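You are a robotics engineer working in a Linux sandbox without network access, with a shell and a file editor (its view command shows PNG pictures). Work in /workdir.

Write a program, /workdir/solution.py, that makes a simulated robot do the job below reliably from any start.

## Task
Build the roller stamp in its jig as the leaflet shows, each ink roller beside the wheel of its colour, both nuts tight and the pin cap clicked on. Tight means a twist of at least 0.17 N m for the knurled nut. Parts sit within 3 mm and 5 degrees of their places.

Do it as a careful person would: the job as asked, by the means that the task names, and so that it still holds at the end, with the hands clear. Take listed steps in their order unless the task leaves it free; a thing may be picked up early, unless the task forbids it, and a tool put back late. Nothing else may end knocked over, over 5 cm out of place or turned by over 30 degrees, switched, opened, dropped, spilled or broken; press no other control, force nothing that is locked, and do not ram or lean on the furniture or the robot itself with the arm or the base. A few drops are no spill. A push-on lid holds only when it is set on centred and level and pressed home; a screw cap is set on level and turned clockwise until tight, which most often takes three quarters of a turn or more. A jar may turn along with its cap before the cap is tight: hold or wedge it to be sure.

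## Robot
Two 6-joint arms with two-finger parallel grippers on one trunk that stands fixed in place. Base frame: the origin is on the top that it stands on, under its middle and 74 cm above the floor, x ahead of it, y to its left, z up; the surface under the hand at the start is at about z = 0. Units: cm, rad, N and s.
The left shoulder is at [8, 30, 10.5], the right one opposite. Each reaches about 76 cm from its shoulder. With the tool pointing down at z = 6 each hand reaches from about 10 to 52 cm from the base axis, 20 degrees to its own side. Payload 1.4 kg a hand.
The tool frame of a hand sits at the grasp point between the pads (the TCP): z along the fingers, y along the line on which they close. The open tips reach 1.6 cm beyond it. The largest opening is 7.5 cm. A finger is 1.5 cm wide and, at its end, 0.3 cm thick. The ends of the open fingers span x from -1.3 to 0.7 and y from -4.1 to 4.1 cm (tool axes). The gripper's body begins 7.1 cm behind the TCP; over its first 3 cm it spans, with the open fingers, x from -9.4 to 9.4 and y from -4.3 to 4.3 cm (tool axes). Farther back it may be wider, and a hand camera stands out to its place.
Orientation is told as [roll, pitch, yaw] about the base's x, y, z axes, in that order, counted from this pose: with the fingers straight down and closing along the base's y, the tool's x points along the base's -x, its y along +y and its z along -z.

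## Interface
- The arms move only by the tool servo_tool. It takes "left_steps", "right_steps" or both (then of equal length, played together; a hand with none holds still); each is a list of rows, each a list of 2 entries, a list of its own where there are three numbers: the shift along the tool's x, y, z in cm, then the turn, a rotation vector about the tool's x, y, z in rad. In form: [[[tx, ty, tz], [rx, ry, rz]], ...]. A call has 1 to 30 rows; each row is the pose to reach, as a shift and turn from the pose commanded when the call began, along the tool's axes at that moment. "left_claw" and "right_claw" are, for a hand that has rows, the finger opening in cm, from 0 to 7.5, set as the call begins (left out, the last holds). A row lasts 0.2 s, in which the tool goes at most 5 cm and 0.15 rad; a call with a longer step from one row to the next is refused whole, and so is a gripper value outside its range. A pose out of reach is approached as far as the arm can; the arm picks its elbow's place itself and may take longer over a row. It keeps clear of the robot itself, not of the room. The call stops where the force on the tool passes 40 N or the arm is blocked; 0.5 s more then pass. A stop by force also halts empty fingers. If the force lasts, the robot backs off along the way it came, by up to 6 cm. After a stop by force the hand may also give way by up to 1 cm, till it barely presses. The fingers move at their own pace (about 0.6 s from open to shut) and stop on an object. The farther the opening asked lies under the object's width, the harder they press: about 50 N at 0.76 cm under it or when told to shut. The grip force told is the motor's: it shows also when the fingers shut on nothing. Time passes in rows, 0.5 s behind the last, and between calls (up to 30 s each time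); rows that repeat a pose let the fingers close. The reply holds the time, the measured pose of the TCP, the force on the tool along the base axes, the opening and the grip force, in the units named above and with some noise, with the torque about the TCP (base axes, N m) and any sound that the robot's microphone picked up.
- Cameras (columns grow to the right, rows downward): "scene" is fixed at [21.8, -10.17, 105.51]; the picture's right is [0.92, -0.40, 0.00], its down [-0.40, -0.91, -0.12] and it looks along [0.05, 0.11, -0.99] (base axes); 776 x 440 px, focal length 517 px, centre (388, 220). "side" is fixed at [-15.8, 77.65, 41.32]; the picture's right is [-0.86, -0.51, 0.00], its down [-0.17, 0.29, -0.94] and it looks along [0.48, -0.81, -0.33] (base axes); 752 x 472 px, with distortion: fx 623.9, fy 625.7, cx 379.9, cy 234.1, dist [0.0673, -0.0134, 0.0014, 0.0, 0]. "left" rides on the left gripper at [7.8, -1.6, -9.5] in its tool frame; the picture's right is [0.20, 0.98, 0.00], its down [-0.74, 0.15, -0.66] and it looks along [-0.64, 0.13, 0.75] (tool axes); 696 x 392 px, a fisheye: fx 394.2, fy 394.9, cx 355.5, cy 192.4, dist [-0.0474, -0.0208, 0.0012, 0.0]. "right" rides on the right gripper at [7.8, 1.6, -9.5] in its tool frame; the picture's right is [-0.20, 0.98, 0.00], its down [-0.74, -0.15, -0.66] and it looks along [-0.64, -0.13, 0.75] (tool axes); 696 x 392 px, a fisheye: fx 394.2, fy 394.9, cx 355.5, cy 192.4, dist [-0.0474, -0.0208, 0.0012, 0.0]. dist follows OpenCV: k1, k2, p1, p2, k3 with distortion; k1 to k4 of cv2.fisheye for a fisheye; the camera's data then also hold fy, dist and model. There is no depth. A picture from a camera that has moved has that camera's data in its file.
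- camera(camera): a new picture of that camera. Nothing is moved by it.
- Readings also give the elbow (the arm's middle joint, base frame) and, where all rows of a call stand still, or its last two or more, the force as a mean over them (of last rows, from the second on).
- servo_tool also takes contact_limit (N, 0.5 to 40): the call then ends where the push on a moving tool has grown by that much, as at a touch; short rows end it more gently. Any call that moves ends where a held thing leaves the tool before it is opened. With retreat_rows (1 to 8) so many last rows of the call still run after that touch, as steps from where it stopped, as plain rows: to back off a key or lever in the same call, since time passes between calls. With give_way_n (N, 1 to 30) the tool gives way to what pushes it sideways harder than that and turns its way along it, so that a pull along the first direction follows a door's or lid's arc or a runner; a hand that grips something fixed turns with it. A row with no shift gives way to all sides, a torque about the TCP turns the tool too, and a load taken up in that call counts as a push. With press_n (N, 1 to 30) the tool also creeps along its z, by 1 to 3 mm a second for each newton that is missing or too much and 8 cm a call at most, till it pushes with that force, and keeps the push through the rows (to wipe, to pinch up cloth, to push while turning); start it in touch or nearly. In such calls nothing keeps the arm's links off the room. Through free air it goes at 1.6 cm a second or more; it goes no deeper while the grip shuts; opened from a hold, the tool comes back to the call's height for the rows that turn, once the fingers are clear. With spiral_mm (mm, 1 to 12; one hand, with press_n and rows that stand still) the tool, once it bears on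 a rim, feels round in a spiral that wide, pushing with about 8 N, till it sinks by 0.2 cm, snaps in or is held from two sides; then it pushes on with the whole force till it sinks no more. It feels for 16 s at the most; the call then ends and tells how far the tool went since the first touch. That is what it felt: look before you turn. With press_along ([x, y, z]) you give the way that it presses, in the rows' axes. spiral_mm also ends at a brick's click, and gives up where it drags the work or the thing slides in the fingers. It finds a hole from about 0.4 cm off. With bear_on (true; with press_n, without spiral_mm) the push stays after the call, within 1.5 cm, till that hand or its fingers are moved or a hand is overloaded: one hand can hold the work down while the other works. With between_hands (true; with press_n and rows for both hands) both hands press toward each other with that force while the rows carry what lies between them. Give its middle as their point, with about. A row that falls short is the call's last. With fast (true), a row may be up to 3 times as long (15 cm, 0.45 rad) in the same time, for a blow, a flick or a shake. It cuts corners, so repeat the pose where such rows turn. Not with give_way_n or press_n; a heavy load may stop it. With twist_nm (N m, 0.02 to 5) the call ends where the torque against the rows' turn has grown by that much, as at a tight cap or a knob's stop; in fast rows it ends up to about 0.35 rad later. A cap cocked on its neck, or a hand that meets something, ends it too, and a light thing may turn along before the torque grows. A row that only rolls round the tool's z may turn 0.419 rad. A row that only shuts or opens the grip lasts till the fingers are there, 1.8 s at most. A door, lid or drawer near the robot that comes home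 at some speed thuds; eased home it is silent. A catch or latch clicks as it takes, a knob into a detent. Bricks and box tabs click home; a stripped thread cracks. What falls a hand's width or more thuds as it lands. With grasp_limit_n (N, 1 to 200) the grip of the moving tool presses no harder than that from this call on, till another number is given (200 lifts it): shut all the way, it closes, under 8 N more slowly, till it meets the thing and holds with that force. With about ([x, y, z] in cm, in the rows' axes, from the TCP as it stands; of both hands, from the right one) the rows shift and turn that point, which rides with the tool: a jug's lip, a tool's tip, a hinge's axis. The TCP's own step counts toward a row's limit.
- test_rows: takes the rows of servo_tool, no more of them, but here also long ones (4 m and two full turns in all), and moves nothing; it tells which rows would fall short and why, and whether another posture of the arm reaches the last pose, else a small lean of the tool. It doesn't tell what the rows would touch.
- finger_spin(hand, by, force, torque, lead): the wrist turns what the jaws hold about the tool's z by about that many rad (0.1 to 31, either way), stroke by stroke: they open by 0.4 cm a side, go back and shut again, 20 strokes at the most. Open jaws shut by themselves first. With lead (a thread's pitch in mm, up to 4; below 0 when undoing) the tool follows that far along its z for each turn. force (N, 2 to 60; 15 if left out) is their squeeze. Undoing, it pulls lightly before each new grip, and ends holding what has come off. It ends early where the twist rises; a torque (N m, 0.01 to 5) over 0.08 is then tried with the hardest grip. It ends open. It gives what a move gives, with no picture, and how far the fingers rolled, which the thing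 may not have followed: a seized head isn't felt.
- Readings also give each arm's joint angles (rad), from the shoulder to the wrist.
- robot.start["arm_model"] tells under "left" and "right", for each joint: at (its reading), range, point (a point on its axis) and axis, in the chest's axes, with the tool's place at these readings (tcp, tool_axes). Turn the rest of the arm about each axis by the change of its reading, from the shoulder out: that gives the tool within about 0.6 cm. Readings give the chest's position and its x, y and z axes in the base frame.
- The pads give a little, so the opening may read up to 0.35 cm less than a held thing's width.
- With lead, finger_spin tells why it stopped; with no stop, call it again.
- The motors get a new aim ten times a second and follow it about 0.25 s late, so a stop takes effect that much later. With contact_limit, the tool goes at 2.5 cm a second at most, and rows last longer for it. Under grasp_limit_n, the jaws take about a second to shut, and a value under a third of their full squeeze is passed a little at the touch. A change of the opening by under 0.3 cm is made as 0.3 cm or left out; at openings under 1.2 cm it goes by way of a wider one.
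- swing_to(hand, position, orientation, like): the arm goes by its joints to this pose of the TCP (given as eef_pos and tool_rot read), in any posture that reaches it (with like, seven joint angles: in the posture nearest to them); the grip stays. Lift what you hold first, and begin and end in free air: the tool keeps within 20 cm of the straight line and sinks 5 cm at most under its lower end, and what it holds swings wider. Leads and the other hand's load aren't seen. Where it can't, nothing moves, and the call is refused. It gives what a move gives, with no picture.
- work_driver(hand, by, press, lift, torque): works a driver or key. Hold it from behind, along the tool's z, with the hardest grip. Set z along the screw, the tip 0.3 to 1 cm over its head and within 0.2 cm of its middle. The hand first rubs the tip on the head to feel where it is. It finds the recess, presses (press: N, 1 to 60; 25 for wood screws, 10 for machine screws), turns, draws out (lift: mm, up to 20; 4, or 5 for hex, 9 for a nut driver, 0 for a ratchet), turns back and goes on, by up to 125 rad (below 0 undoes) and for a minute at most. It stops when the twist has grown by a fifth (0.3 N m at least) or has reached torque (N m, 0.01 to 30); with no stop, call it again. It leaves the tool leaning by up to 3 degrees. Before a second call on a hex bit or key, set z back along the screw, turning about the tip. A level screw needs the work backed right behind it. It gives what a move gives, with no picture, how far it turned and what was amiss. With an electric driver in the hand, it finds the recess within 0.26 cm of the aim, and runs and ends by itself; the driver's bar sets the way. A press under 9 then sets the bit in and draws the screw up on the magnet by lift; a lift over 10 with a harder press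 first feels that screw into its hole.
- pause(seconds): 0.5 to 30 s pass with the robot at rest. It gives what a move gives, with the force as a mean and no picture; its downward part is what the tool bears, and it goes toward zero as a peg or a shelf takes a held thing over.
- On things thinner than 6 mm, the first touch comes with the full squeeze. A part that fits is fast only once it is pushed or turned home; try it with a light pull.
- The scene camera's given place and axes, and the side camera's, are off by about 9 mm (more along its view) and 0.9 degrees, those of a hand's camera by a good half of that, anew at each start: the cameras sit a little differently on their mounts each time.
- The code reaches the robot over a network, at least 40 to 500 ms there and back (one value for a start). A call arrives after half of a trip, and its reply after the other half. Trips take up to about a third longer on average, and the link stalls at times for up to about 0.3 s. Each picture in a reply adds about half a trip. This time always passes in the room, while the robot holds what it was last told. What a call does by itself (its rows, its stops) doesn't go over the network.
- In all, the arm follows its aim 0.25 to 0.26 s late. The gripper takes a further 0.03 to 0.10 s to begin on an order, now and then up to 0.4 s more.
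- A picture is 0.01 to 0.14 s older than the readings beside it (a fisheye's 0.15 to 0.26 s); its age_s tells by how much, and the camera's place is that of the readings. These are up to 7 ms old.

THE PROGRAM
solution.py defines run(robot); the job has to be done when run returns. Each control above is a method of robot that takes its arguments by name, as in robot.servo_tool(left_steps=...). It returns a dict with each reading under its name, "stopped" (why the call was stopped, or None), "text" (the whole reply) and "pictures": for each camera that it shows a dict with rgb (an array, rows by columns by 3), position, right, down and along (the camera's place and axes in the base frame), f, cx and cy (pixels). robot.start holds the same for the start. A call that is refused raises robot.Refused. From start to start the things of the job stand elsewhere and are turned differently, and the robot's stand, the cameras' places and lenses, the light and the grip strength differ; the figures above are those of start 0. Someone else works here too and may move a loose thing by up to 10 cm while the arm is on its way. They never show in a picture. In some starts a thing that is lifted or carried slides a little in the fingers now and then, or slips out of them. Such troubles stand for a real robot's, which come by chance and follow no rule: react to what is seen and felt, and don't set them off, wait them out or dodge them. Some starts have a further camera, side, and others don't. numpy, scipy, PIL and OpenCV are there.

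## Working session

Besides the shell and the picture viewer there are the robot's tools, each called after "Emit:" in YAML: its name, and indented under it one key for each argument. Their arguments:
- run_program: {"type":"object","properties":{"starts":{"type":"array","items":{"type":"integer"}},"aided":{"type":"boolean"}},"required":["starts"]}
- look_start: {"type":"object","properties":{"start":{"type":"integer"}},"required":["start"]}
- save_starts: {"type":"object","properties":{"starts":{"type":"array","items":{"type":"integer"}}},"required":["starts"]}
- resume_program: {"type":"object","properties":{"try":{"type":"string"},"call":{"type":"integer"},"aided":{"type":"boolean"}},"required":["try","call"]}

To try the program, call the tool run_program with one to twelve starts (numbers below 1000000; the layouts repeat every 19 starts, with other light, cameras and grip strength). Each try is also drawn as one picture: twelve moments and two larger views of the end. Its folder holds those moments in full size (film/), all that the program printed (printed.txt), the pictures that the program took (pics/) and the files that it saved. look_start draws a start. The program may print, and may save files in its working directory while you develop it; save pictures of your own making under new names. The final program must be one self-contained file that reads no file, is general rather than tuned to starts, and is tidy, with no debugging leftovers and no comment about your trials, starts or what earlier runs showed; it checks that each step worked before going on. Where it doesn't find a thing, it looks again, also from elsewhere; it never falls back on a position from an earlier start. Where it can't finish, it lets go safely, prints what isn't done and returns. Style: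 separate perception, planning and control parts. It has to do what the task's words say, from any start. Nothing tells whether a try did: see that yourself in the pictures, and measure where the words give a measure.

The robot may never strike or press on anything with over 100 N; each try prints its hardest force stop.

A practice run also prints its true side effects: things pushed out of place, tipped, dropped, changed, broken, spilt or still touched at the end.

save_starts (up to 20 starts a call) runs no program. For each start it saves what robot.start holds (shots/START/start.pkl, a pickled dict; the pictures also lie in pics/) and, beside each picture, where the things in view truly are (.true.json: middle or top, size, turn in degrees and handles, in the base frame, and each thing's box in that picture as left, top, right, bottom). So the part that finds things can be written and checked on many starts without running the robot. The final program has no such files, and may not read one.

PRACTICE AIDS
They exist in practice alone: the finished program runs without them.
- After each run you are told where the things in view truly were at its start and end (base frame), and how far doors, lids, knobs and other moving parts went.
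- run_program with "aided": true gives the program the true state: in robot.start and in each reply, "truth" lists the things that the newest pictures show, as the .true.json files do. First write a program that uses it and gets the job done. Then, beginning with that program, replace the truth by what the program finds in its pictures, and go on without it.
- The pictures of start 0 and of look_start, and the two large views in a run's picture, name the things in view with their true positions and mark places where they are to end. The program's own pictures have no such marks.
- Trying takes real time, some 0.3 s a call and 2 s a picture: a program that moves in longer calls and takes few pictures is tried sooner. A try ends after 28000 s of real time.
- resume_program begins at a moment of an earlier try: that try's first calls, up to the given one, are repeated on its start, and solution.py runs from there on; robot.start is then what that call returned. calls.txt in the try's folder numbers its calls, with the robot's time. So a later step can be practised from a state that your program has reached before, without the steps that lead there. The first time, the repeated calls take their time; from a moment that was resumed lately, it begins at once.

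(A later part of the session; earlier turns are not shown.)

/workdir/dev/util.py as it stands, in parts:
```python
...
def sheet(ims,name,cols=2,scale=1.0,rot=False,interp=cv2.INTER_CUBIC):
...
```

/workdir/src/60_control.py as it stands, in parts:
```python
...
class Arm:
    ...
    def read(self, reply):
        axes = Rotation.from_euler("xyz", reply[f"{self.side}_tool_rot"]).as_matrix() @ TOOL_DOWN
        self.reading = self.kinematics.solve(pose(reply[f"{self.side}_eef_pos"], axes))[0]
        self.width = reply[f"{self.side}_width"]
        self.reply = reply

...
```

```bash
cd /workdir && cat src/15_solids.py src/20_things.py
```

```text
class Solid:
    """A convex body of one material: it hides things, shows an outline and can be bumped into."""

    def __init__(self, corners, material="any", traced=True):
        hull = ConvexHull(corners)
        self.corners, self.material, self.traced = hull.points, material, traced
        self.planes, face = np.unique(np.round(hull.equations, 6) + 0.0, axis=0, return_inverse=True)
        face = face.ravel()
        pairs = [(*np.delete(simplex, k), face[i], face[j])
                 for i, (simplex, beside) in enumerate(zip(hull.simplices, hull.neighbors))
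                 for k, j in enumerate(beside) if face[i] < face[j]]
        self.edges = np.array(pairs)

    def moved(self, frame, traced=None):
        other = copy(self)
        other.corners = apply(frame, self.corners)
        normals = self.planes[:, :3] @ frame[:3, :3].T
        other.planes = np.column_stack([normals, self.planes[:, 3] - normals @ frame[:3, 3]])
        other.traced = self.traced if traced is None else traced
        return other

    def distance(self, points):
        """How far points lie outside, at least (negative inside)."""
        return (points @ self.planes[:, :3].T + self.planes[:, 3]).max(-1)

    def depth(self, rays):
        """How far unit rays from the origin go until they meet the body (inf: they miss it)."""
        out = np.full(len(rays), np.inf)
        middle = self.corners.mean(0)
        size = np.linalg.norm(self.corners - middle, axis=1).max()
        close = middle @ middle - (rays @ middle) ** 2 < size ** 2
        slope = rays[close] @ self.planes[:, :3].T
        reach = -self.planes[:, 3] / np.where(np.abs(slope) < 1e-9, 1e-9, slope)
        enter = np.where(slope < 0, reach, 0.0).max(-1)
        leave = np.where(slope >= 0, reach, np.inf).min(-1)
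        out[close] = np.where((enter < leave) & (enter > 0), enter, np.inf)
        return out

    def outline(self, spacing):
        """Points on the outline as the origin sees it, `spacing` rad apart, and outward normals."""
        facing = self.planes[:, 3] > 0
        edges = self.edges[facing[self.edges[:, 2]] != facing[self.edges[:, 3]]]
        a, b = self.corners[edges[:, 0]], self.corners[edges[:, 1]]
        ends = np.r_[0.0, np.cumsum(np.linalg.norm(unit(a) - unit(b), axis=1))]
        marks = np.arange(spacing / 2, ends[-1], spacing)
        k = np.searchsorted(ends, marks) - 1
        share = (marks - ends[k]) / (ends[k + 1] - ends[k])
        normals = unit(np.cross(a, b))[k]
        return a[k] + (b - a)[k] * share[:, None], -normals * np.sign(normals @ self.corners.mean(0))[:, None]


def box(xs, ys, zs, material="any", traced=True):
    return Solid(np.array(list(product(xs, ys, zs)), float), material, traced)


def drum(radius, zs, material="any", ys=(0.0,), x=0.0, traced=True, sides=32):
    """An upright cylinder; with several radii a barrel, with two ys a bar with round ends."""
    angles = np.linspace(0, 2 * np.pi, sides, endpoint=False)
    radii = np.broadcast_to(radius, len(zs)) * (1 + (np.pi / sides) ** 2 / 3)
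    return Solid(np.array([(x + r * np.cos(a), y + r * np.sin(a), z)
                           for r, z in zip(radii, zs) for y in ys for a in angles]), material, traced)


def moved(solids, frame, traced=None):
    return [solid.moved(frame, traced) for solid in solids]


# ======================================================================================
# The things of the job: their looks, their sizes and the leaflet's order
# ======================================================================================

# Brightness, red over green and green over blue (logarithms, against the table top), and how
# much the brightness varies.
MATERIALS = {
    "table": ((0.0, 0.0, 0.0), 0.2),
    "wood": ((-0.3, 0.25, 0.32), 0.15),
    "stop": ((-0.75, 0.3, 0.17), 0.15),
    "steel": ((0.0, -0.03, -0.06), 0.6),
    "rod": ((-0.35, 0.0, 0.0), 0.6),
    "finger": ((-1.1, 0.0, 0.0), 0.25),
    "black": ((-1.1, -0.03, -0.06), 0.25),
    "bore": ((-1.5, 0.0, 0.0), 0.3),
    "hub": ((0.15, 0.0, 0.0), 0.2),
    "tread": ((-0.4, 0.15, 0.15), 0.25),
    "brass": ((-0.5, 0.18, 0.75), 0.5),
    "brown": ((-0.8, 0.45, 0.08), 0.25),
    "red": ((-0.6, 0.95, 0.0), 0.25),
    "yellow": ((-0.25, 0.14, 0.85), 0.25),
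    "green": ((-0.55, -0.63, 0.46), 0.25),
    "blue": ((-0.5, -0.37, -0.55), 0.25),
    "purple": ((-0.45, 0.35, -0.68), 0.25),
}
COLOURS = ("red", "yellow", "green", "blue", "purple")

# The jig's frame has its origin on the table under the stamp, and y along the stamp.
Rod = namedtuple("Rod", "y radius top")
AXLE, PIN, POST = Rod(6.2, 0.39, 12.15), Rod(2.6, 0.29, 12.25), Rod(-6.2, 0.39, 12.15)
RODS = (AXLE, PIN, POST)
FLOOR, PITCH, DECK = 1.6, 1.9, 11.55


def jig_solids():
    solids = [box((-3.93, 3.93), (-10.38, 10.38), (0, 1.17), "wood"),
              drum(1.57, (1.17, 1.62), "steel", (AXLE.y, POST.y)),
              drum(0.8, (FLOOR, 1.95), ys=(AXLE.y,), traced=False, sides=12)]
    for rod in RODS:
        solids.append(drum(rod.radius - np.array([0, 0, 0.08]), (FLOOR, rod.top - 0.08, rod.top), "rod", (rod.y,), sides=16))
    for end in (-1, 1):
        solids.append(box((-1.17, 1.17), (7.77 * end, 9.02 * end), (1.17, 1.54), "stop"))
        for side in (-1, 1):
            solids.append(box((1.61 * side, 2.77 * side), (3.79 * end, 6.14 * end), (1.17, 1.54), "stop"))
            solids.append(drum(0.32, (1.17, 1.27), "steel", (9.53 * end,), 2.99 * side, sides=12))
    return solids


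def leaflet_solid():
    """The leaflet with the room under it; its origin is the middle of its lower edge."""
    sheet = np.array(list(product([0.0], (-21.2, 21.2), (0.0, 31.7)))) @ rot([0, 0.45, 0]).T
    return Solid(np.vstack([sheet, sheet * [1, 1, 0] + [0.5, 0, 0]]), traced=False)


def stand_solids():
    """The robot's mast and the feet of its arms, in the base frame."""
    solids = [drum(5.6, (0, 5.0), traced=False, sides=12), drum(4.2, (5.0, 30.0), x=-1.0, traced=False, sides=12)]
    for y in (-30.0, 30.0):
        solids += [box((2.3, 9.7), (y - 10.2, y + 10.2), (0, 0.6), traced=False),
                   drum(4.8, (0, 14.0), ys=(y,), x=6.0, traced=False, sides=12)]
    return solids


def bore(radius, height, y=0.0):
    return drum(radius, (height, height + 0.01), "bore", (y,), sides=20)


class Shape:
    """A kind of part, with its origin under its middle; the fingertips go `pinch` above that."""

    def __init__(self, name, material, radius, height, pinch, solids, ys=(0.0,)):
        self.name, self.material, self.solids = name, material, solids
        self.radius, self.height, self.pinch = radius, height, pinch
        self.hull = drum(radius, (0, height), ys=ys, sides=12, traced=False)


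WHEELS = [Shape(f"{colour} wheel", colour, 2.4, 1.2, 0.15, [
    drum(2.32, (0, 1.19), "tread", traced=False), drum(2.16, (1.19, 1.2), colour), bore(0.45, 1.2)])
    for colour in COLOURS]
ROLLERS = [Shape(f"{colour} roller", colour, 1.2, 1.9, 0.4, [
    drum((1.05, 1.2, 1.2, 1.05), (0.3, 0.45, 1.45, 1.6), colour), drum(0.8, (0, 1.9), "hub"), bore(0.35, 1.9)])
    for colour in COLOURS]
SPACER = Shape("spacer", "black", 1.0, 0.7, 0.0, [drum(1.0, (0, 0.7), "black"), drum(0.45, (0.7, 0.71), traced=False)])
GRIP = Shape("grip", "brown", 1.5, 9.6, 7.0, [drum(1.5, (0, 9.6), "brown"), bore(0.45, 9.6)])
PLATE = Shape("side plate", "steel", 1.6, 0.4, -0.4, [drum(1.6, (0, 0.4), "steel", (AXLE.y, POST.y))]
              + [bore(rod.radius + 0.06, 0.4, rod.y) for rod in RODS], ys=(AXLE.y, POST.y))
NUT = Shape("nut", "brass", 1.1, 1.1, 0.25, [drum(1.1, (0, 1.1), "brass"), bore(0.42, 1.1)])
CAP = Shape("pin cap", "black", 0.65, 1.4, 0.35, [drum((0.65, 0.65, 0.5, 0.25), (0, 1.1, 1.3, 1.4), "black")])
ROUND_SHAPES = [*WHEELS, *ROLLERS, SPACER, GRIP, NUT, CAP]
PLATE_REST = 1.2

Step = namedtuple("Step", "shape y seat top")


def leaflet_steps():
    """Each part with the place of its origin in the jig, and the height at which it meets its rod."""
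    steps = []
    for level, wheel in enumerate(WHEELS):
        seat = FLOOR + 0.35 + level * PITCH
        if level:
            steps.append(Step(SPACER, AXLE.y, seat - SPACER.height, AXLE.top))
        steps.append(Step(wheel, AXLE.y, seat, AXLE.top))
    steps += [Step(roller, PIN.y, FLOOR + level * PITCH, PIN.top) for level, roller in enumerate(ROLLERS)]
    return steps + [Step(GRIP, POST.y, FLOOR, POST.top), Step(PLATE, 0.0, DECK - PLATE.height, AXLE.top + 0.3),
                    Step(NUT, AXLE.y, DECK, AXLE.top), Step(NUT, POST.y, DECK, POST.top), Step(CAP, PIN.y, DECK, PIN.top)]


# Sections through a finger, from its tip: z, front x, back x, inner y and outer y.
FINGER = ((1.58, 0.71, -0.48, 0.0, 0.28), (-1.08, 0.71, -2.86, 0.083, 0.754),
          (-4.78, 0.69, -6.14, 0.327, 2.311), (-6.3, 0.75, -9.4, 0.35, 2.5))


@lru_cache(maxsize=None)
def finger_slabs(side):
    return [Solid(np.array([(x, side * y, z) for z, front, back, inner, outer in FINGER[k:k + 2]
                            for x, y in ((front, inner), (front, outer), (back, inner), (back, outer - 0.1))]),
                  *(("finger", True) if k < 2 else ("any", False))) for k in range(3)]


def finger_solids(width, traced=False):
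    """What a hand's camera sees of its own gripper, in the tool's axes."""
    slabs = [slab.moved(pose((0, side * width / 2, 0)), traced and slab.traced)
             for side in (-1, 1) for slab in finger_slabs(side)]
    return slabs + [box((-9.4, 0.9), (-4.5, 4.5), (-9, -5.7), traced=False)]


def camera_mount(side):
    """The pose in which a hand's camera is meant to sit on the tool."""
    place = np.array([7.8, -1.6 if side == "left" else 1.6, -9.5])
    along, right = -unit(place + 0.34 * UP), unit(np.cross(UP, place))
    return pose(place, np.column_stack([right, np.cross(along, right), along]))
```

```bash
cd /workdir && cat src/30_edges.py src/35_finding.py
```

```text
# ======================================================================================
# Perception: pictures, and fitting the outlines of known shapes to them
# ======================================================================================

EDGE_NOISE = 1.5


class View:
    """A picture with its camera's best known pose; `tones` are brightness and two colour axes."""

    def __init__(self, picture):
        self.camera = Camera(picture)
        self.pose = self.camera.told
        self.rgb = picture["rgb"].astype(np.float32)
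        logs = np.log(self.rgb + 12.0)
        tones = np.dstack([logs.mean(-1), logs[..., 0] - logs[..., 1], logs[..., 1] - logs[..., 2]])
        sample = tones[::4, ::4].reshape(-1, 3)
        sample = sample[sample[:, 0] > np.percentile(sample[:, 0], 45)]
        self.tones = tones - np.median(sample, axis=0)

    def darkness(self, size):
        """How much darker each pixel is than its surroundings, for marks under `size` pixels wide."""
        light = cv2.GaussianBlur(self.tones[..., 0], (0, 0), 0.6)
        return cv2.morphologyEx(light, cv2.MORPH_BLACKHAT, np.ones((size, size), np.uint8))

    def pixels(self, points):
        return self.camera.project(apply(inverse(self.pose), points))

    def ground(self, pixels, height):
        """Where the rays through pixels come down to a height."""
        rays = self.camera.rays(pixels) @ self.pose[:3, :3].T
        reach = (height - self.pose[2, 3]) / np.minimum(rays[..., 2], -1e-3)
        return self.pose[:3, 3] + rays * reach[..., None]


def sample(image, pixels):
    """The image at a grid (rows by columns by 2) of pixels."""
    pixels = pixels.astype(np.float32)
    return cv2.remap(image, pixels[..., 0], pixels[..., 1], cv2.INTER_CUBIC, borderMode=cv2.BORDER_REPLICATE)


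def nearest_solid(solids, rays):
    """For each ray, the index of the first solid that it meets (-1: none) and the distance."""
    depths = np.array([solid.depth(rays) for solid in solids])
    return np.where(np.isfinite(depths.min(0)), depths.argmin(0), -1), depths.min(0)


Edges = namedtuple("Edges", "points pixels normals contrast owner")


def contrast_filter(inside, outside):
    """Weights on the tones that give 1 for the step between two materials; zeros if it is unsure."""
    (tone_in, spread_in), (tone_out, spread_out) = MATERIALS[inside], MATERIALS[outside]
    step = np.subtract(tone_out, tone_in)
    weights = step / np.array([spread_in ** 2 + spread_out ** 2, 0.015, 0.015])
    return weights / (weights @ step) if weights @ step > 2.0 else np.zeros(3)


def visible_edges(camera, solids, spacing, room=2.0):
    """The outline points of the traced solids (in the camera's axes) that show against something else."""
    outlines = [(k, *solid.outline(spacing / camera.focal[0])) for k, solid in enumerate(solids) if solid.traced]
    owner = np.concatenate([np.full(len(points), k) for k, points, _ in outlines])
    points, outward = (np.concatenate([outline[i] for outline in outlines]) for i in (1, 2))
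    pixels = camera.project(points)
    keep = camera.shows(pixels, 3.0) & (points[:, 2] > 0.5)
    owner, points, outward, pixels = owner[keep], points[keep], outward[keep], pixels[keep]
    along = unit(camera.project(points + 0.01 * np.cross(unit(points), outward)) - pixels)
    normals = along[:, ::-1] * [1, -1]
    normals *= np.sign(np.sum(normals * (camera.project(points + 0.01 * outward) - pixels), 1))[:, None]
    probes = pixels + normals * np.array([-room, -0.4, 0.4, room])[:, None, None]
    hit, depth = (a.reshape(4, -1) for a in nearest_solid(solids, camera.rays(probes.reshape(-1, 2))))
    seen = np.array([solid.material for solid in solids] + ["table"])[hit]
    keep = (hit[1] == owner) & (seen[0] == seen[1]) & (seen[2] == seen[3]) & (seen[1] != seen[2])
    keep &= (depth[2] > np.linalg.norm(points, axis=1) - 0.25) & (seen[2] != "any")
    pairs = list(zip(seen[1][keep], seen[2][keep]))
    filters = {pair: contrast_filter(*pair) for pair in set(pairs)}
    contrast = np.array([filters[pair] for pair in pairs]).reshape(-1, 3)
    return Edges(points[keep], pixels[keep], normals[keep], contrast, owner[keep])


def find_edges(view, edges, reach):
    """How far along its normal each edge is seen (px), and whether it is seen at all."""
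    offsets = np.arange(-np.ceil(reach) - 3, np.ceil(reach) + 3.1, 0.5)
    grid = edges.pixels[:, None] + edges.normals[:, None] * offsets[:, None]
    beside = edges.normals[:, None, ::-1] * [1, -1]
    tones = sum(sample(view.tones, grid + k * beside) for k in (-1, 0, 1)) / 3
    colours = sum(sample(view.rgb, grid + k * beside) for k in (-1, 0, 1)) / 3
    slope = 6 * ndimage.gaussian_filter1d(tones, 1.6, axis=1, order=1)
    strength = np.where(edges.contrast.any(1)[:, None], np.einsum("nsc,nc->ns", slope, edges.contrast),
                        np.linalg.norm(slope, axis=2) / 0.4)
    peaks = (strength >= np.roll(strength, 1, 1)) & (strength >= np.roll(strength, -1, 1)) & (np.abs(offsets) <= reach)
    score = np.where(peaks, np.minimum(strength, 1.2) * np.exp(-0.5 * (offsets / reach) ** 2), 0.0)
    best, rows = np.clip(score.argmax(1), 5, len(offsets) - 6), np.arange(len(score))[:, None]
    window = best[:, None] + np.arange(-4, 5)
    profile = colours[rows, window]
    across = profile[:, -3:].mean(1) - profile[:, :3].mean(1)
    rise = np.maximum(np.einsum("nsc,nc->ns", np.diff(profile, axis=1), across), 0.0) ** 2 + 1e-6
    found = np.sum(rise * (offsets[window][:, :-1] + 0.25), 1) / rise.sum(1)
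    return found, (score.max(1) > 0.2) & view.camera.shows(edges.pixels + edges.normals * found[:, None], 2.0)


Fit = namedtuple("Fit", "x information support count")


def fit_outline(view, solids, placing, spread, reaches, fixed=(), guess=None, spacing=2.5):
    """Finds the x for which `solids`, put into the camera's axes by placing(x), match the picture.

    x is expected at zero with the covariance `spread`; `fixed` solids are in the camera's axes
    already. `support` is the share of the `count` expected outline points that were matched.
    """
    prior = np.linalg.inv(spread)
    x = np.zeros(len(prior)) if guess is None else guess
    for reach in reaches:
        edges = visible_edges(view.camera, moved(solids, placing(x)) + list(fixed), spacing)
        if len(edges.points) < 8:
            return Fit(x, 0 * prior, 0.0, 0)
        points = apply(inverse(placing(x)), edges.points)
        found, seen = find_edges(view, edges, reach)

        def misses(at):
            return np.sum((view.camera.project(apply(placing(at), points)) - edges.pixels) * edges.normals, 1) - found

        slope = jacobian(misses, x)
        for scale in np.geomspace(reach, max(0.35, reach / 5), 5):
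            miss = misses(x)
            weights = seen / (1 + (miss / scale) ** 2) ** 2 / EDGE_NOISE ** 2
            information = slope.T @ (slope * weights[:, None])
            x = x - np.linalg.solve(information + prior, slope.T @ (weights * miss) + prior @ x)
    return Fit(x, information, float(np.mean(seen & (np.abs(misses(x)) < 0.9))), len(points))


# ======================================================================================
# Perception: finding things on the table
# ======================================================================================

Sighting = namedtuple("Sighting", "shape pose score")


def material_mask(view, material):
    """The pixels that may show a material."""
    tones = cv2.GaussianBlur(view.tones, (0, 0), 0.7)
    if material == "black":
        return (view.darkness(31) > 0.42) & (tones[..., 0] < -0.45) & (np.hypot(tones[..., 1], tones[..., 2]) < 0.25)
    hue = unit(np.array(MATERIALS[material][0][1:]))
    along, across = tones[..., 1:] @ hue, tones[..., 1:] @ [-hue[1], hue[0]]
    return (along > (0.13 if material == "brown" else 0.2)) & (np.abs(across) < 0.04 + 0.22 * along)


def blobs(mask):
    """The convex hulls of the patches in a mask."""
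    mask = cv2.morphologyEx(mask.astype(np.uint8), cv2.MORPH_CLOSE, np.ones((3, 3), np.uint8))
    return [cv2.convexHull(contour) for contour in cv2.findContours(mask, cv2.RETR_EXTERNAL, cv2.CHAIN_APPROX_NONE)[0]
            if len(contour) > 5]


def expected_tones(view, solids, pixels):
    """The tones that solids in the base frame would give to a grid of pixels (nan where they could
    be anything), as bright as they show within their range; and which solid each pixel shows."""
    hit, _ = nearest_solid(moved(solids, inverse(view.pose)), view.camera.rays(pixels.reshape(-1, 2)))
    hit, light = hit.reshape(pixels.shape[:2]), sample(view.tones[..., 0], pixels)
    tones = np.zeros((*hit.shape, 3))
    for k in np.unique(hit[hit >= 0]):
        tone, spread = MATERIALS.get(solids[k].material, ([np.nan] * 3, 0.0))
        tones[hit == k] = np.clip(light[hit == k].mean(), tone[0] - spread, tone[0] + spread), *tone[1:]
    return tones, hit


def resemblance(view, solids, around=(), slack=0.1):
    """How well the picture correlates with these solids on their surroundings (1 at best), and
    at which shift in pixels; `slack` is the largest shift tried, as a share of their size."""
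    corners = view.pixels(np.vstack([solid.corners for solid in solids]))
    low, high = corners.min(0), corners.max(0)
    size = (high - low).min()
    xs, ys = np.linspace(low - 0.2 * size - 1, high + 0.2 * size + 1, 26).T
    pixels = np.stack(np.meshgrid(xs, ys), -1)
    expected, hit = expected_tones(view, [*solids, *around], pixels)
    known = np.isfinite(expected[..., 0]) & view.camera.shows(pixels)
    if (known & (hit >= 0) & (hit < len(solids))).sum() < 30:
        return 0.0, np.zeros(2)
    expected, cell = np.nan_to_num(expected, nan=-0.5), np.array([ys[1] - ys[0], xs[1] - xs[0]])
    expected = np.dstack([ndimage.gaussian_filter(expected[..., k], blur / cell + 0.3)
                          for k, blur in enumerate((0.5, 1.1, 1.1))])
    shifts = np.array(list(product(np.linspace(-1, 1, 5), repeat=2))) * slack * size
    a, b = expected[known], sample(view.tones, pixels[known] + shifts[:, None])
    a, b = ((tones - tones.mean(-2, keepdims=True)) * [0.5, 1, 1] for tones in (a, b))
    scores = np.sum(a * b, axis=(1, 2)) / np.sqrt(np.sum(a * a) * np.sum(b * b, axis=(1, 2)) + 1e-9)
    return float(scores.max()), shifts[scores.argmax()]


def in_sight(view, points, around):
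    """Whether points within the robot's reach show in the picture, past the solids around."""
    local = apply(inverse(view.pose), points)
    _, depth = nearest_solid(moved(around, inverse(view.pose)), unit(local))
    near = (points[:, 0] > -10) & (np.hypot(points[:, 0], np.abs(points[:, 1]) - 30) < 75)
    return near & view.camera.shows(view.camera.project(local)) & (depth > np.linalg.norm(local, axis=1))


def find_round_parts(view, shapes, around=()):
    """Upright round parts that the picture seems to show; `around` are solids known to be there."""
    hulls = {material: blobs(material_mask(view, material)) for material in {shape.material for shape in shapes}}
    sightings = []
    for shape in shapes:
        for hull in hulls[shape.material]:
            moments = cv2.moments(hull)
            middle = np.array([moments["m10"], moments["m01"]]) / (moments["m00"] + 1e-9)
            height = shape.height if shape in WHEELS else shape.height / 2
            x, y, _ = view.ground(middle, height)
            place = flat_pose(x, y)
            outline = cv2.convexHull(view.pixels(apply(place, shape.hull.corners)).astype(np.float32))
            area = moments["m00"] + cv2.arcLength(hull, True) / 2
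            if 0.35 < area / (cv2.contourArea(outline) + 1e-9) < 2.2:
                if in_sight(view, np.array([[x, y, height]]), around)[0]:
                    score, shift = resemblance(view, moved(shape.solids, place), around, 0.16)
                    sightings.append(Sighting(shape, flat_pose(*view.ground(middle + shift, height)[:2]), score))
    kept = []
    for new in sorted(sightings, key=lambda sighting: -sighting.score):
        if new.score > 0.6 and all(apart(new.pose, old.pose) > max(new.shape.radius, old.shape.radius) for old in kept):
            kept.append(new)
    return kept


def top_view(view, image, height, step):
    """The image as seen from above on the plane at a height, and the place of each of its pixels."""
    x, y = np.meshgrid(np.arange(0, 70, step), np.arange(-60, 70, step))
    places = np.stack([x, y, np.full_like(x, height)], -1)
    pixels = view.pixels(places)
    return np.where(view.camera.shows(pixels), sample(image.astype(np.float32), pixels), 0), places


def find_jig(view):
    """The pose of the jig's wooden board, but for half a turn; None if it doesn't show."""
    wood, places = top_view(view, material_mask(view, "wood"), 1.0, 0.3)
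    clear, _ = top_view(view, view.tones[..., 0] > -0.85, 1.0, 0.3)
    grid = np.stack(np.meshgrid(*[np.arange(-45, 46) * 0.3] * 2, [0.0]), -1)[:, :, 0]
    best = []
    for yaw in np.arange(-np.pi / 2, np.pi / 2, 0.04):
        x, y, _ = np.abs(np.moveaxis(grid @ rot(UP * yaw), -1, 0))
        board, rim = (x < 4.0) & (y < 10.5), (x < 5.5) & (y < 12.0)
        sign = np.where(board, (x > 2.8) | (y > 9.0), -1.0 * rim).astype(np.float32)
        scores = cv2.filter2D(clear * (2 * wood - 1), -1, sign, borderType=cv2.BORDER_CONSTANT)
        shown = cv2.filter2D(wood, -1, np.maximum(sign, 0), borderType=cv2.BORDER_CONSTANT) / np.maximum(sign, 0).sum()
        scores = np.where(shown > 0.35, scores / np.abs(sign).sum(), 0)
        best.append((scores.max(), *places.reshape(-1, 3)[scores.argmax(), :2], yaw))
    return flat_pose(*max(best)[1:]) if max(best)[0] > 0.4 else None


def find_leaflet(view, jig):
    """The pose of the leaflet: the lowest line of its print is the first long one beyond the jig."""
    grid = np.stack(np.meshgrid(np.arange(8, 36, 0.1), np.arange(-40, 40, 0.25), [0.7]), -1)[:, :, 0]
    lines = []
    for yaw in np.arange(-0.3, 0.3, 0.01):
        frame = flat_pose(*jig[:2, 3], yaw)
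        light = sample(view.tones[..., 0], view.pixels(apply(frame, grid)))
        ridge = ndimage.gaussian_filter(light, (3.0, 2.0), order=(0, 2)) / 0.002
        quarters = ndimage.uniform_filter1d(np.clip(ridge, -0.3, 1), 40, axis=0, mode="constant")
        quarters = np.array([np.roll(quarters, shift, axis=0) for shift in (-61, -20, 20, 61)])
        cover = (quarters.mean(0) + quarters.min(0)) / 2
        lines += [(cover[row, k], frame @ flat_pose(grid[row, k, 0] - 0.35, grid[row, k, 1]))
                  for k, row in enumerate(cover.argmax(0))]
    strongest = max(cover for cover, _ in lines)
    first = min(frame[0, 3] for cover, frame in lines if cover > 0.72 * strongest)
    return max((line for line in lines if line[1][0, 3] < first + 2.0), key=lambda line: line[0])[1]


def find_plate(view, around):
    """The side plate, from the row of its three holes; None if it doesn't show."""
    height = PLATE_REST + PLATE.height
    light, places = top_view(view, view.tones[..., 0], height, 0.1)
    colour, _ = top_view(view, np.hypot(view.tones[..., 1], view.tones[..., 2]), height, 0.1)
    ring = cv2.circle(np.zeros((21, 21), np.uint8), (10, 10), 9, 1, 1)
    light = cv2.GaussianBlur(light, (0, 0), 1.5)
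    dots = np.where(cv2.dilate(colour, ring) < 0.3, cv2.erode(light, ring) - light, 0)
    peaks = (dots > 0.06) & (dots >= cv2.dilate(dots, np.ones((9, 9), np.uint8)))
    holes, strength = places[peaks], dots[peaks]
    clear = in_sight(view, holes + UP * 0.2, around)
    holes, strength = holes[clear], strength[clear]
    gaps = np.linalg.norm(holes[:, None] - holes, axis=2)
    rows = []
    for a, b in np.argwhere(np.abs(gaps - (AXLE.y - POST.y)) < 0.45):
        misses = np.linalg.norm(holes - holes[a] - (holes[b] - holes[a]) * (AXLE.y - PIN.y) / (AXLE.y - POST.y), axis=1)
        if misses.min() < 0.3:
            (x, y, _), (dx, dy, _) = (holes[a] + holes[b]) / 2, holes[a] - holes[b]
            rows.append((strength[[a, b, misses.argmin()]].min(), x, y, np.arctan2(-dx, dy)))
    return Sighting(PLATE, flat_pose(*max(rows)[1:], PLATE_REST), 1.0) if rows else None
```

```bash
cd /workdir && cat src/40_calibration.py src/60_control.py dev/logging_robot.py dev/load.py dev/viz.py dev/util.py
```

```text
# ======================================================================================
# Perception: where the jig, the hands and their cameras truly are
# ======================================================================================

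SIDES = ("left", "right")


class Calibration:
    """A Kalman filter over the jig's pose and, for each arm, its joints' offsets (a lasting part and
    one that holds only near the present posture) and its camera's mount."""

    SAG = np.array([0.0, -0.01, 0.03, -0.015, 0.0, 0.0])
    OFFSET_SPREAD = np.array([0.012, 0.02, 0.02, 0.025, 0.02, 0.03])
    LOCAL_SPREAD = 0.0025
    MOUNT_SPREAD = np.array([0.4, 0.4, 0.6, 0.006, 0.006, 0.006])

    def __init__(self, kinematics):
        self.kinematics = kinematics
        self.state = np.r_[np.zeros(3), np.tile(np.r_[self.SAG, np.zeros(12)], 2)]
        arm = np.r_[self.OFFSET_SPREAD, np.full(6, self.LOCAL_SPREAD), self.MOUNT_SPREAD]
        self.spread = np.diag(np.r_[3.0, 3.0, 0.08, arm, arm] ** 2)
        self.posture = {side: np.zeros(6) for side in SIDES}

    @staticmethod
    def slots(side):
        return 3 + 18 * SIDES.index(side) + np.arange(18).reshape(3, 6)

    @property
    def jig(self):
        return flat_pose(*self.state[:3])

    def offsets(self, side, state=None):
        return (self.state if state is None else state)[self.slots(side)[:2]].sum(0)

    def mount(self, side, state=None):
        return camera_mount(side) @ small_pose((self.state if state is None else state)[self.slots(side)[2]])

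    def camera(self, view, state=None):
        tool = self.kinematics[view.side].forward(view.joints + self.offsets(view.side, state))
        return tool @ self.mount(view.side, state)

    def place(self, view):
        """Gives a hand's new picture its pose; the further the arm has moved, the less local offsets hold."""
        local = self.slots(view.side)[1]
        kept = 0.9 * np.exp(-np.linalg.norm(view.joints - self.posture[view.side]) / 0.4)
        self.posture[view.side] = view.joints
        self.state[local] *= kept
        self.spread[local] *= kept
        self.spread[:, local] *= kept
        self.spread[local, local] += (1 - kept ** 2) * self.LOCAL_SPREAD ** 2
        view.pose = self.camera(view)

    def learn(self, view, solids, camera_at, reaches, least, fixed=(), guesses=(None,)):
        """Fits solids to a picture, given the camera's pose among them as a function of the state."""
        camera = camera_at(self.state)
        slope = jacobian(lambda state: pose_step(camera, camera_at(state)), self.state)
        spread = slope @ self.spread @ slope.T + np.diag([0.01] * 3 + [0.0007] * 3) ** 2
        fits = []
        for guess in guesses:
            fits.append(fit_outline(view, solids, lambda x: inverse(camera @ small_pose(x)), spread, reaches, fixed, guess))
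            if fits[-1].support > least + 0.15:
                break
        fit = max(fits, key=lambda fit: fit.support)
        prior = np.linalg.inv(spread)
        if fit.support < least or fit.x @ prior @ fit.x > 60:
            return False
        gain = self.spread @ slope.T @ prior
        self.state = self.state + gain @ fit.x
        self.spread = self.spread - gain @ (spread - np.linalg.inv(prior + fit.information)) @ gain.T
        view.pose = self.camera(view)
        return True

    def learn_mount(self, view):
        guesses = [np.r_[x, y, np.zeros(4)] for x, y in product((0.0, 0.6, -0.6), repeat=2)]
        return self.learn(view, finger_solids(view.width, True), lambda state: self.mount(view.side, state),
                          (24, 12, 6, 3, 2), 0.7, guesses=guesses)

    def learn_jig(self, view, solids, fixed, rough=None):
        """`rough` is where the jig seems to be in this picture, if it may be far from where it's expected."""
        guess = None if rough is None else pose_step(view.pose, self.jig @ inverse(rough) @ view.pose)
        return self.learn(view, solids, lambda state: inverse(flat_pose(*state[:3])) @ self.camera(view, state),
                          (5, 2.5, 2) if rough is None else (12, 8, 5, 3, 2), 0.5, fixed, [guess])
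# ======================================================================================
# Control: one arm
# ======================================================================================

class Arm:
    """Leads an arm along paths of true joint angles, with its friction and play allowed for."""

    FRICTION = np.array([8.0, 9.0, 20.0, 20.5, 17.5, 18.0]) / 1000
    DROOP = np.array([0.0, -3.5, -2.5, 0.0, 0.0, 0.0]) / 1000
    PLAY = np.array([3.0, 1.2, 0.0, 1.0, 1.0, 3.3]) / 1000

    def __init__(self, robot, side, calibration):
        self.robot, self.side, self.calibration = robot, side, calibration
        self.kinematics = calibration.kinematics[side]
        self.way = np.zeros(6)
        self.read(robot.start)
        self.command = self.reading.copy()
        self.lost = True

    def read(self, reply):
        axes = Rotation.from_euler("xyz", reply[f"{self.side}_tool_rot"]).as_matrix() @ TOOL_DOWN
        self.reading = self.kinematics.solve(pose(reply[f"{self.side}_eef_pos"], axes))[0]
        self.width = reply[f"{self.side}_width"]
        self.reply = reply

    @property
    def joints(self):
        return self.reading - self.PLAY * self.way + self.calibration.offsets(self.side)

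    @property
    def tool(self):
        return self.kinematics.forward(self.joints)

    def friction(self, joints):
        """How far each joint trails its command; the shoulder's friction grows with the reach."""
        tool, points = self.kinematics.chain(joints)
        swing = self.kinematics.hand * joints[0]
        elbow, wrist, tip = (np.vstack([points[1:3], tool[:3, 3]]) - points[0]) @ [np.cos(swing), np.sin(swing), 0]
        return self.FRICTION + np.eye(6)[1] * 0.000226 * abs(1.2 * elbow + 1.3 * wrist + 0.75 * (tip + 4))

    def aim(self, joints, way):
        """The command that brings the joints to these angles, moving the given way."""
        lead = way * (self.friction(joints) + self.PLAY) + self.DROOP
        return np.clip(joints - self.calibration.offsets(self.side) + lead, *self.kinematics.limits.T)

    def follow(self, path, width=None, rest=1):
        """Goes through rows of joint angles; a joint that turns round is first wound up for it."""
        commands, last, way = [], self.joints, self.way
        for joints in path:
            turned = np.where(np.abs(joints - last) > 0.0012, np.sign(joints - last), way)
            if not commands and (turned != way).any():
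                commands.append(np.where(turned != way, self.aim(last, turned), self.command))
            way, last = turned, np.where(np.abs(joints - last) > 0.0012, joints, last)
            commands.append(self.aim(joints, way))
        self.way = way
        return self.send(commands + commands[-1:] * rest, width)

    def send(self, commands, width=None, **options):
        """Sends joint commands as rows of tool poses; tells whether they ran to their end."""
        rows, last = [], self.command
        for command in commands:
            step = pose_step(self.kinematics.forward(last), self.kinematics.forward(command))
            count = int(max(np.linalg.norm(step[:3]) / 4.5, np.linalg.norm(step[3:]) / 0.135)) + 1
            rows += list(np.linspace(last, command, count + 1)[1:])
            last = command
        for first in range(0, len(rows), 30):
            origin = self.kinematics.forward(self.command)
            steps = [pose_step(origin, self.kinematics.forward(row)).reshape(2, 3).tolist() for row in rows[first:first + 30]]
            claw = {} if width is None else {f"{self.side}_claw": float(np.clip(width, 0, 7.5))}
            self.read(self.robot.servo_tool(**{f"{self.side}_steps": steps}, **claw, **options))
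            self.command = rows[first:first + 30][-1]
            if self.reply["stopped"]:
                self.command, self.lost = self.reading.copy(), True
                return False
        return True

    def anchor(self):
        """Commands an absolute pose, in free air, so that the rows' starting point is known."""
        self.command = np.clip(self.command, *(self.kinematics.limits + [0.02, -0.02]).T)
        target = self.kinematics.forward(self.command)
        angles = Rotation.from_matrix(target[:3, :3] @ TOOL_DOWN).as_euler("xyz")
        self.read(self.robot.swing_to(hand=self.side, position=target[:3, 3].tolist(), orientation=angles.tolist(),
                                      like=np.insert(self.command, 2, 0.0).tolist()))
        self.lost = False

    def grip(self, width, **options):
        self.send([self.command], width, **options)

    def look(self):
        view = View(self.robot.camera(camera=self.side)["pictures"][self.side])
        told = self.kinematics.solve(view.camera.told @ inverse(camera_mount(self.side)))[0]
        view.side, view.width, view.joints = self.side, self.width, told - self.PLAY * self.way
        self.reading = told
        self.calibration.place(view)
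        return view
import pickle, time
class Logged:
    def __init__(s,robot): s._r=robot; s.Refused=robot.Refused; s.start=robot.start; s.log=[('start',{},s._slim(robot.start))]
    def _slim(s,r):
        r=dict(r); r['pictures']={c:{k:v for k,v in p.items() if k!='rgb'} for c,p in (r.get('pictures') or {}).items()}; return r
    def __getattr__(s,name):
        def call(**a):
            try: r=getattr(s._r,name)(**a)
            except s.Refused as e: s.log.append((name,a,{'refused':str(e)})); raise
            s.log.append((name,a,s._slim(r))); return r
        return call
NOTES=[]
def note(tag,**k): NOTES.append(dict(tag=tag,call=len(ROBOT.log)-1,**k))
_run=run
def run(robot):
    global ROBOT
    ROBOT=Logged(robot)
    try: _run(ROBOT)
    finally: pickle.dump((ROBOT.log,NOTES),open('log.pkl','wb'))
import glob,sys
sys.path.insert(0,'/workdir/dev')
from util import *
for _f in sorted(glob.glob('/workdir/src/*.py')): exec(compile(open(_f).read(),_f,'exec'))
np.set_printoptions(precision=3,suppress=True,linewidth=200)
def truth(n):
    seen={}
    for f in glob.glob(f'/workdir/shots/{n%19}/pics/*.true.json'):
        for t in json.load(open(f))['things']: seen[(t['name'],tuple(t['centre']))]=t
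    return list(seen.values())
def shot(n): return pickle.load(open(f'/workdir/shots/{n}/start.pkl','rb'))
def overlay(view,solids,scale=2,spacing=2.5,crop=None,reach=2.5):
    e=visible_edges(view.camera,solids,spacing); im=cv2.resize(view.rgb.astype(np.uint8),None,fx=scale,fy=scale,interpolation=cv2.INTER_CUBIC)
    if len(e.points):
        f,seen=find_edges(view,e,reach)
        for p,a,s in zip(e.pixels,f,seen):
            c=(0,255,0) if s and abs(a)<0.9 else (255,160,0) if s else (255,0,0)
            u=np.round((p+0.5)*scale-0.5).astype(int); im[u[1]:u[1]+1+(scale>3),u[0]:u[0]+1+(scale>3)]=c
    if crop is not None:
        c,h=crop; x0=int(np.clip(c[0]-h,0,view.rgb.shape[1]-2*h)); y0=int(np.clip(c[1]-h,0,view.rgb.shape[0]-2*h)); im=im[int(y0*scale):int((y0+2*h)*scale),int(x0*scale):int((x0+2*h)*scale)]
    return im
import pickle, cv2, numpy as np, glob, json
def loadlog(d):
    L=pickle.load(open(d+'/log.pkl','rb'))
    for r in L:
        for c,p in r['pictures'].items():
            p['rgb']=cv2.imdecode(p['rgb'],1)[:,:,::-1].copy()
    return L
def sheet(ims,name,cols=2,scale=1.0,rot=False,interp=cv2.INTER_CUBIC):
    ims=[np.ascontiguousarray(i[::-1,::-1]) if rot else i for i in ims]
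    ims=[cv2.resize(i,None,fx=scale,fy=scale,interpolation=interp) for i in ims]
    h=max(i.shape[0] for i in ims); w=max(i.shape[1] for i in ims)
    rows=(len(ims)+cols-1)//cols
    out=np.zeros((rows*h,cols*w,3),np.uint8)
    for k,i in enumerate(ims):
        if i.ndim==2: i=np.dstack([i]*3)
        out[k//cols*h:k//cols*h+i.shape[0],k%cols*w:k%cols*w+i.shape[1]]=i
    cv2.imwrite(name,out[:,:,::-1])
```

View /workdir/start0/pics/000_scene.png

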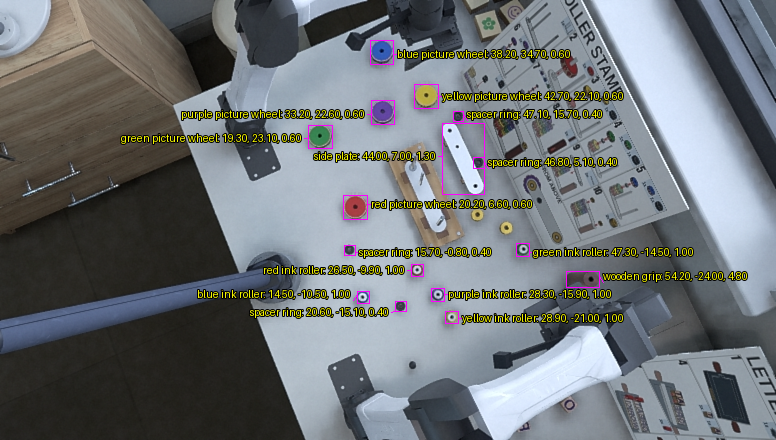

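View /workdir/start0/pics/000_side.png

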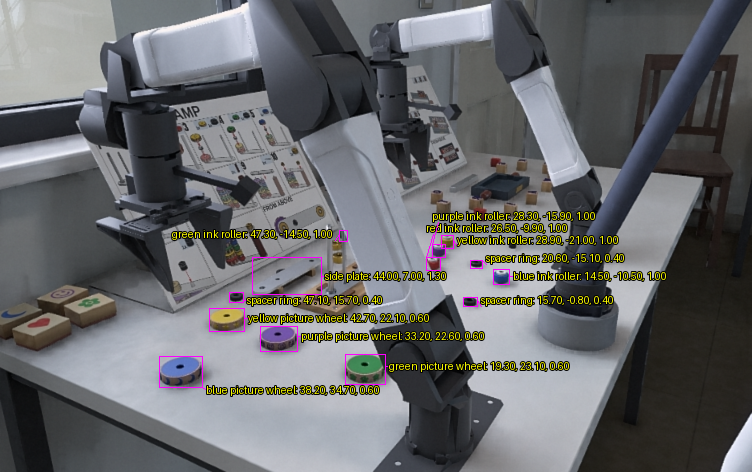

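```bash
cd /workdir && ls runs runs/006_start15 runs/006_start15/pics runs/005* && cat dev/x1.py dev/geofit.py dev/geo_rods.py dev/views5.py dev/test_find.py dev/e3.py
```

```text
runs:
002_start15
003_start15
004_start15
005_start15
005_start4
006_start15
007_start15
007_start4

runs/005_start15:
calls.txt
film
film.png
log.pkl
pics
printed.txt
sfm.pkl
solution.py

runs/005_start4:
calls.txt
film
film.png
log.pkl
pics
printed.txt
sfm.pkl
solution.py

runs/006_start15:
calls.txt
film
film.png
log.pkl
pics
printed.txt
solution.py

runs/006_start15/pics:
000_left.json
000_left.png
000_right.json
000_right.png
000_scene.json
000_scene.png
000_side.json
000_side.png
005_left.json
005_left.png
007_left.json
007_left.png
009_left.json
009_left.png
012_left.json
012_left.png
014_left.json
014_left.png
017_left.json
017_left.png
019_right.json
019_right.png
022_right.json
022_right.png
024_right.json
024_right.png
026_right.json
026_right.png
029_right.json
029_right.png
031_right.json
031_right.png
034_left.json
034_left.png
036_right.json
036_right.png
039_right.json
039_right.png
042_right.json
042_right.png
044_right.json
044_right.png
047_right.json
047_right.png
050_right.json
050_right.png
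053_right.json
053_right.png
056_left.json
056_left.png
058_left.json
058_left.png
061_left.json
061_left.png
063_right.json
063_right.png
066_right.json
066_right.png
068_right.json
068_right.png
071_right.json
071_right.png
073_right.json
073_right.png
076_right.json
076_right.png
078_right.json
078_right.png
081_right.json
081_right.png
083_right.json
083_right.png
086_right.json
086_right.png
088_right.json
088_right.png
091_right.json
091_right.png
def run(robot):
    rng=np.random.default_rng(0)
    cal=Calibration({s:Kinematics(robot.start,s) for s in SIDES}); a=Arm(robot,'left',cal); K=a.kinematics
    T=pose([30,18,17],rot([0,0,-0.5])@rot([0,-0.3,0])@TOOL_DOWN); q0=K.solve(T)[0]
    a.follow(np.linspace(a.joints,q0,10)[1:]); a.anchor()
    def land(T,n,tag,rest=1,ease=False):
        q=K.solve(T)[0]; tr=q-K.solve(shifted(T,[0,0,1.2]))[0]; way=np.where(np.abs(tr)>0.002,np.sign(tr),1); qs=q-way*np.maximum(np.abs(tr),0.02)
        a.follow([qs],rest=0); s=np.linspace(0,1,n+1)[1:]; s=1-(1-s)**2 if ease else s
        a.follow(qs+(q-qs)*s[:,None],rest=rest); note(tag,q=q,err=a.joints-q,way=a.way.copy(),d=a.tool[:3,3]-T[:3,3]); return q
    for n,ease in ((4,0),(12,0),(1,0),(8,1)):
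        for k in range(8): land(T,n,f'same{n}{ease}',ease=ease)
    for n,ease in ((4,0),(1,0),(8,1)):
        for k in range(14): land(shifted(T,rng.uniform(-0.4,0.4,3)),n,f'rand{n}{ease}',ease=ease)
    for k in range(3):
        q=land(shifted(T,rng.uniform(-0.4,0.4,3)),4,'pre')
        for i in range(12):
            a.send([a.command+a.way*0.0015]); note('creep',err=a.joints-q,way=a.way.copy(),lag=a.command-a.reading)
    q=land(T,4,'pre')
    for i in range(4): a.read(robot.pause(seconds=1.0)); note('wait',err=a.joints-q,way=a.way.copy())
def geofit(model,g0,gsig,items,ngroup,place,psig,reaches,x=None,spacing=3.0):
    """items: (view, group, arg); model(g,arg)->solids; place(view,arg,s)->T (to camera axes)."""
    n=len(g0); m=len(psig); x0=np.r_[g0,np.zeros(m*ngroup)]; x=x0.copy() if x is None else x
    pr=1/np.r_[gsig,np.tile(psig,ngroup)]
    for reach in reaches:
        rows=[];res=[];own=[];cache={};grp=[]
        for v,r,arg in items:
            key=repr(arg)
            if key not in cache: cache[key]=(model(x[:n],arg),[[s.corners for s in model(x[:n]+0.01*e,arg)] for e in np.eye(n)])
            S0,Sd=cache[key]; s=x[n+m*r:n+m*r+m]
            T=place(v,arg,s); e=visible_edges(v.camera,moved(S0,T)+getattr(v,'fixed',[]),spacing)
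            if len(e.points)<5: continue
            f,seen=find_edges(v,e,reach)
            if hasattr(v,'mask'): u=np.round(e.pixels).astype(int); seen&=v.mask[u[:,1],u[:,0]]==0
            pts=apply(inverse(T),e.points); J=np.zeros((len(pts),len(x)))
            ms=lambda T,p:np.sum((v.camera.project(apply(T,p))-e.pixels)*e.normals,1)
            J[:,n+m*r:n+m*r+m]=jacobian(lambda a:ms(place(v,arg,a),pts),s)
            D=np.zeros((n,len(pts),3))
            for o in set(e.owner):
                k=e.owner==o; c0=S0[o].corners; E=S0[o].edges; a=c0[E[:,0]]; b=c0[E[:,1]]
                t=np.clip(np.einsum('nej,ej->ne',pts[k][:,None]-a,b-a)/((b-a)**2).sum(1),0,1); d=np.linalg.norm(a+t[...,None]*(b-a)-pts[k][:,None],axis=2); j=d.argmin(1); t=t[np.arange(len(j)),j][:,None]
                for gi in range(n):
                    dc=Sd[gi][o]-c0; D[gi,k]=dc[E[j,0]]*(1-t)+dc[E[j,1]]*t
            for gi in range(n): J[:,gi]=ms(T,pts+D[gi])/0.01
            rows.append(J[seen]);res.append(f[seen]);own.append(e.owner[seen]);grp.append(np.full(seen.sum(),r))
        J=np.vstack(rows); f=np.concatenate(res); own=np.concatenate(own); d=np.zeros(len(x))
        for sc in np.geomspace(reach,max(.35,reach/5),8):
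            w=1/(1+((f-J@d)/sc)**2)**2; H=J.T@(J*w[:,None])+np.diag(pr**2); d=np.linalg.solve(H,J.T@(w*f)-pr**2*(x-x0))
        x=x+d; r=f-J@d; print(reach,len(f),np.median(np.abs(r)).round(3),np.mean(np.abs(r)<0.9).round(3))
    print('per solid',[(int(o),int((own==o).sum()),float(np.median(r[own==o]).round(2)),float(np.median(np.abs(r[own==o])).round(2))) for o in sorted(set(own))])
    return x,np.sqrt(np.diag(np.linalg.inv(H)))
exec(open('/workdir/dev/load.py').read()); exec(open('/workdir/dev/viz.py').read()); exec(open('/workdir/dev/geofit.py').read()); exec(open('/workdir/dev/views5.py').read())
def jig(g,a):
    bx,by,bz,sx,sy,sr,sz,k0,k1,ky0,ky1,e0,e1,ex,kz,pz,pw,ph=3.926,10.376,1.164,2.989,9.534,.324,1.273,1.613,2.767,3.787,6.139,7.774,9.022,1.174,1.544,1.634,1.561,6.2
    S=[drum([r,r,r-0.08],(pz,t-0.08,t),'steel',(y,),x,sides=16) for x,y,r,t in g[:12].reshape(3,4)]
    S+=[box((-bx,bx),(-by,by),(0,bz),'wood'),drum(g[12],(bz,g[13]),'plate',g[14:16],g[16])]
    for a,b in product((-1,1),(-1,1)):
        S+=[drum(sr,(bz,sz),'steel',(b*sy,),a*sx,sides=16),box((a*k0,a*k1),(b*ky0,b*ky1),(bz,kz),'stop')]
    for b in (-1,1): S+=[box((-ex,ex),(b*e0,b*e1),(bz,kz),'stop')]
    return S
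MATERIALS['plate']=((0.1,-0.03,-0.06),0.5)
g0=np.r_[0,6.2,.4,12.1,0,2.6,.3,12.2,0,-6.2,.4,12.1,1.6,1.6,-6.2,6.2,0]
for vs in V:
    items=[(v,k,0) for k,v in enumerate(vs)]
    x,sd=geofit(jig,g0,np.full(len(g0),0.3),items,len(vs),lambda v,a,s:inverse(v.pose@small_pose(s)),[.02,.02,.02,.001,.001,.001],(3,2,2,1.5),spacing=3.5)
    print(x[:12].reshape(3,4),x[12:17],sd[:17])
poses=pickle.load(open('/workdir/dev/sfm_poses.pkl','rb')); V=[]; LL=[]
for r,run in enumerate(('runs/005_start4','runs/005_start15')):
    L=loadlog('/workdir/'+run); S=pickle.load(open('/workdir/'+run+'/sfm.pkl','rb')); vs=[]
    for k,i in enumerate(S['idx']):
        v=View(L[i]['pictures']['left']); v.pose=poses[r][k]; v.i=i; vs.append(v)
    m=cv2.dilate((cv2.GaussianBlur(np.percentile([v.rgb.mean(-1) for v in vs],60,axis=0),(0,0),1)<85).astype(np.uint8),np.ones((9,9)))
    for v in vs: v.mask=m
    V.append(vs); LL.append(L)
exec(open('/workdir/dev/load.py').read()); import time
def name(t): return t['name'].replace(' picture','').replace(' ink','').replace(' ring','').replace('wooden ','')
ims=[]
for n in map(int,sys.argv[1:]):
    t0=time.time(); v=View(shot(n)['pictures']['scene']); tr=truth(n); pl=np.array([t['centre'] for t in tr if t['name']=='side plate'][0])
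    jig=find_jig(v)
    if jig is None: print(n,'no jig'); continue
    sh=np.r_[pl[:2]-[10,4]-jig[:2,3],0]; lf=find_leaflet(v,jig); t1=time.time()
    around=moved(jig_solids(),jig)+[leaflet_solid().moved(lf)]+stand_solids()
    p=find_plate(v,around); t2=time.time()
    if p: around+=moved(PLATE.solids,p.pose)
    S=find_round_parts(v,ROUND_SHAPES,around)
    out=[];good=[]
    for s in S:
        d=[np.linalg.norm(s.pose[:2,3]+sh[:2]-t['centre'][:2]) for t in tr if name(t)==s.shape.name]
        if d and min(d)<1.5: good.append((s.shape.name,round(s.score,2),round(min(d),1)))
        else: out.append('%s(%.0f,%.0f)%.0f'%(s.shape.name[:5],*s.pose[:2,3],100*s.score))
    miss=[name(t) for t in tr if 'plate' not in t['name'] and not any(s.shape.name==name(t) and np.linalg.norm(s.pose[:2,3]+sh[:2]-t['centre'][:2])<1.5 for s in S)]
    print(n,'jig',sh[:2].round(1),round(heading(jig),3),'leaf',(lf[:2,3]-jig[:2,3]).round(1),round(heading(lf),2),'plate',p and (p.pose[:2,3]+sh[:2]-pl[:2]).round(1),p and round(heading(p.pose),2),'worst',*min(good,key=lambda g:g[1])[:2],max(g[2] for g in good),'MISS',miss,*out)
    im=v.rgb.astype(np.uint8)
    cv2.polylines(im,[v.pixels(apply(lf,leaflet_solid().corners[[0,1,3,2]])).astype(np.int32)],True,(255,0,0),2)
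    ims.append(im)
sheet(ims,'/tmp/a.png',5,0.42)
def run(robot):
    L=Arm(robot,'left'); K=Kin(robot.start,'left'); Rr=Arm(robot,'right'); KR=Kin(robot.start,'right')
    rec('start',robot.start)
    L.swing([34,26,16],[0,-0.2,-0.3]); Rr.swing([34,-26,17],[0,-0.3,0.3])
    def go(A,KK,p,rpy,claw=None,cam=None):
        q,e,m=KK.ik(np.array(p,float),rpy2R(rpy)); print(p,rpy,q.round(2),round(e,3),round(m,2))
        if e>0.01 or m<0.0: return
        r=goq(A,KK,q,claw=claw,hold=4); print(r['stopped'],r[A.side+'_width']); A.pic(cam)
    for w in (7.5,6,4.5,3,1.5,0): go(L,K,[18,14,12],[0,0,-1.2],w)
    for w in (7.5,6,4.5,3,1.5,0): go(Rr,KR,[20,-18,14],[0,0,1.2],w)
    go(L,K,[24,14,14],[0,0,0],7.5)
    go(Rr,KR,[24,-3,17],[0,-0.7,1.57],7.5)
    go(Rr,KR,[24,0,11],[0,-0.8,1.57],7.5)
    go(L,K,[24,14,14],[0,0,-1.57],7.5,'right')
    go(L,K,[24,14,14],[0,0,-1.57],0,'right')
    go(L,K,[24,14,14],[0,0,-0.8],7.5,'right')
    go(L,K,[24,14,14],[0,0,0.8],7.5,'right')
    go(Rr,KR,[22,-18,16],[0,-0.2,0.8],7.5)
    go(L,K,[23,14.5,8],[0,0,-0.8],7.5)
    go(L,K,[23,14.5,3],[0,0,-0.8],7.5)
    go(L,K,[23,14.5,12],[0,0,-0.8],7.5)
    for p in ([20.2,-12.3],[30,-13.1],[21,-17.5],[43,-9]):
        go(Rr,KR,p+[12],[0,-0.15,0.6],7.5); go(Rr,KR,p+[3.5],[0,-0.15,0.6],7.5); go(Rr,KR,p+[12],[0,-0.15,0.6],7.5)
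    dump()
```

```bash
cd /workdir && cat > /tmp/a.py <<'E'
exec(open('/workdir/dev/load.py').read())
fs=['036_right','039_right','056_left','058_left','066_right','073_right','081_right','088_right']
sheet([cv2.imread(f'/workdir/runs/006_start15/pics/{f}.png')[:,:,::-1] for f in fs],'/tmp/a.png',2,1.0)
E
python3 /tmp/a.py
```

```text
(no output)
```

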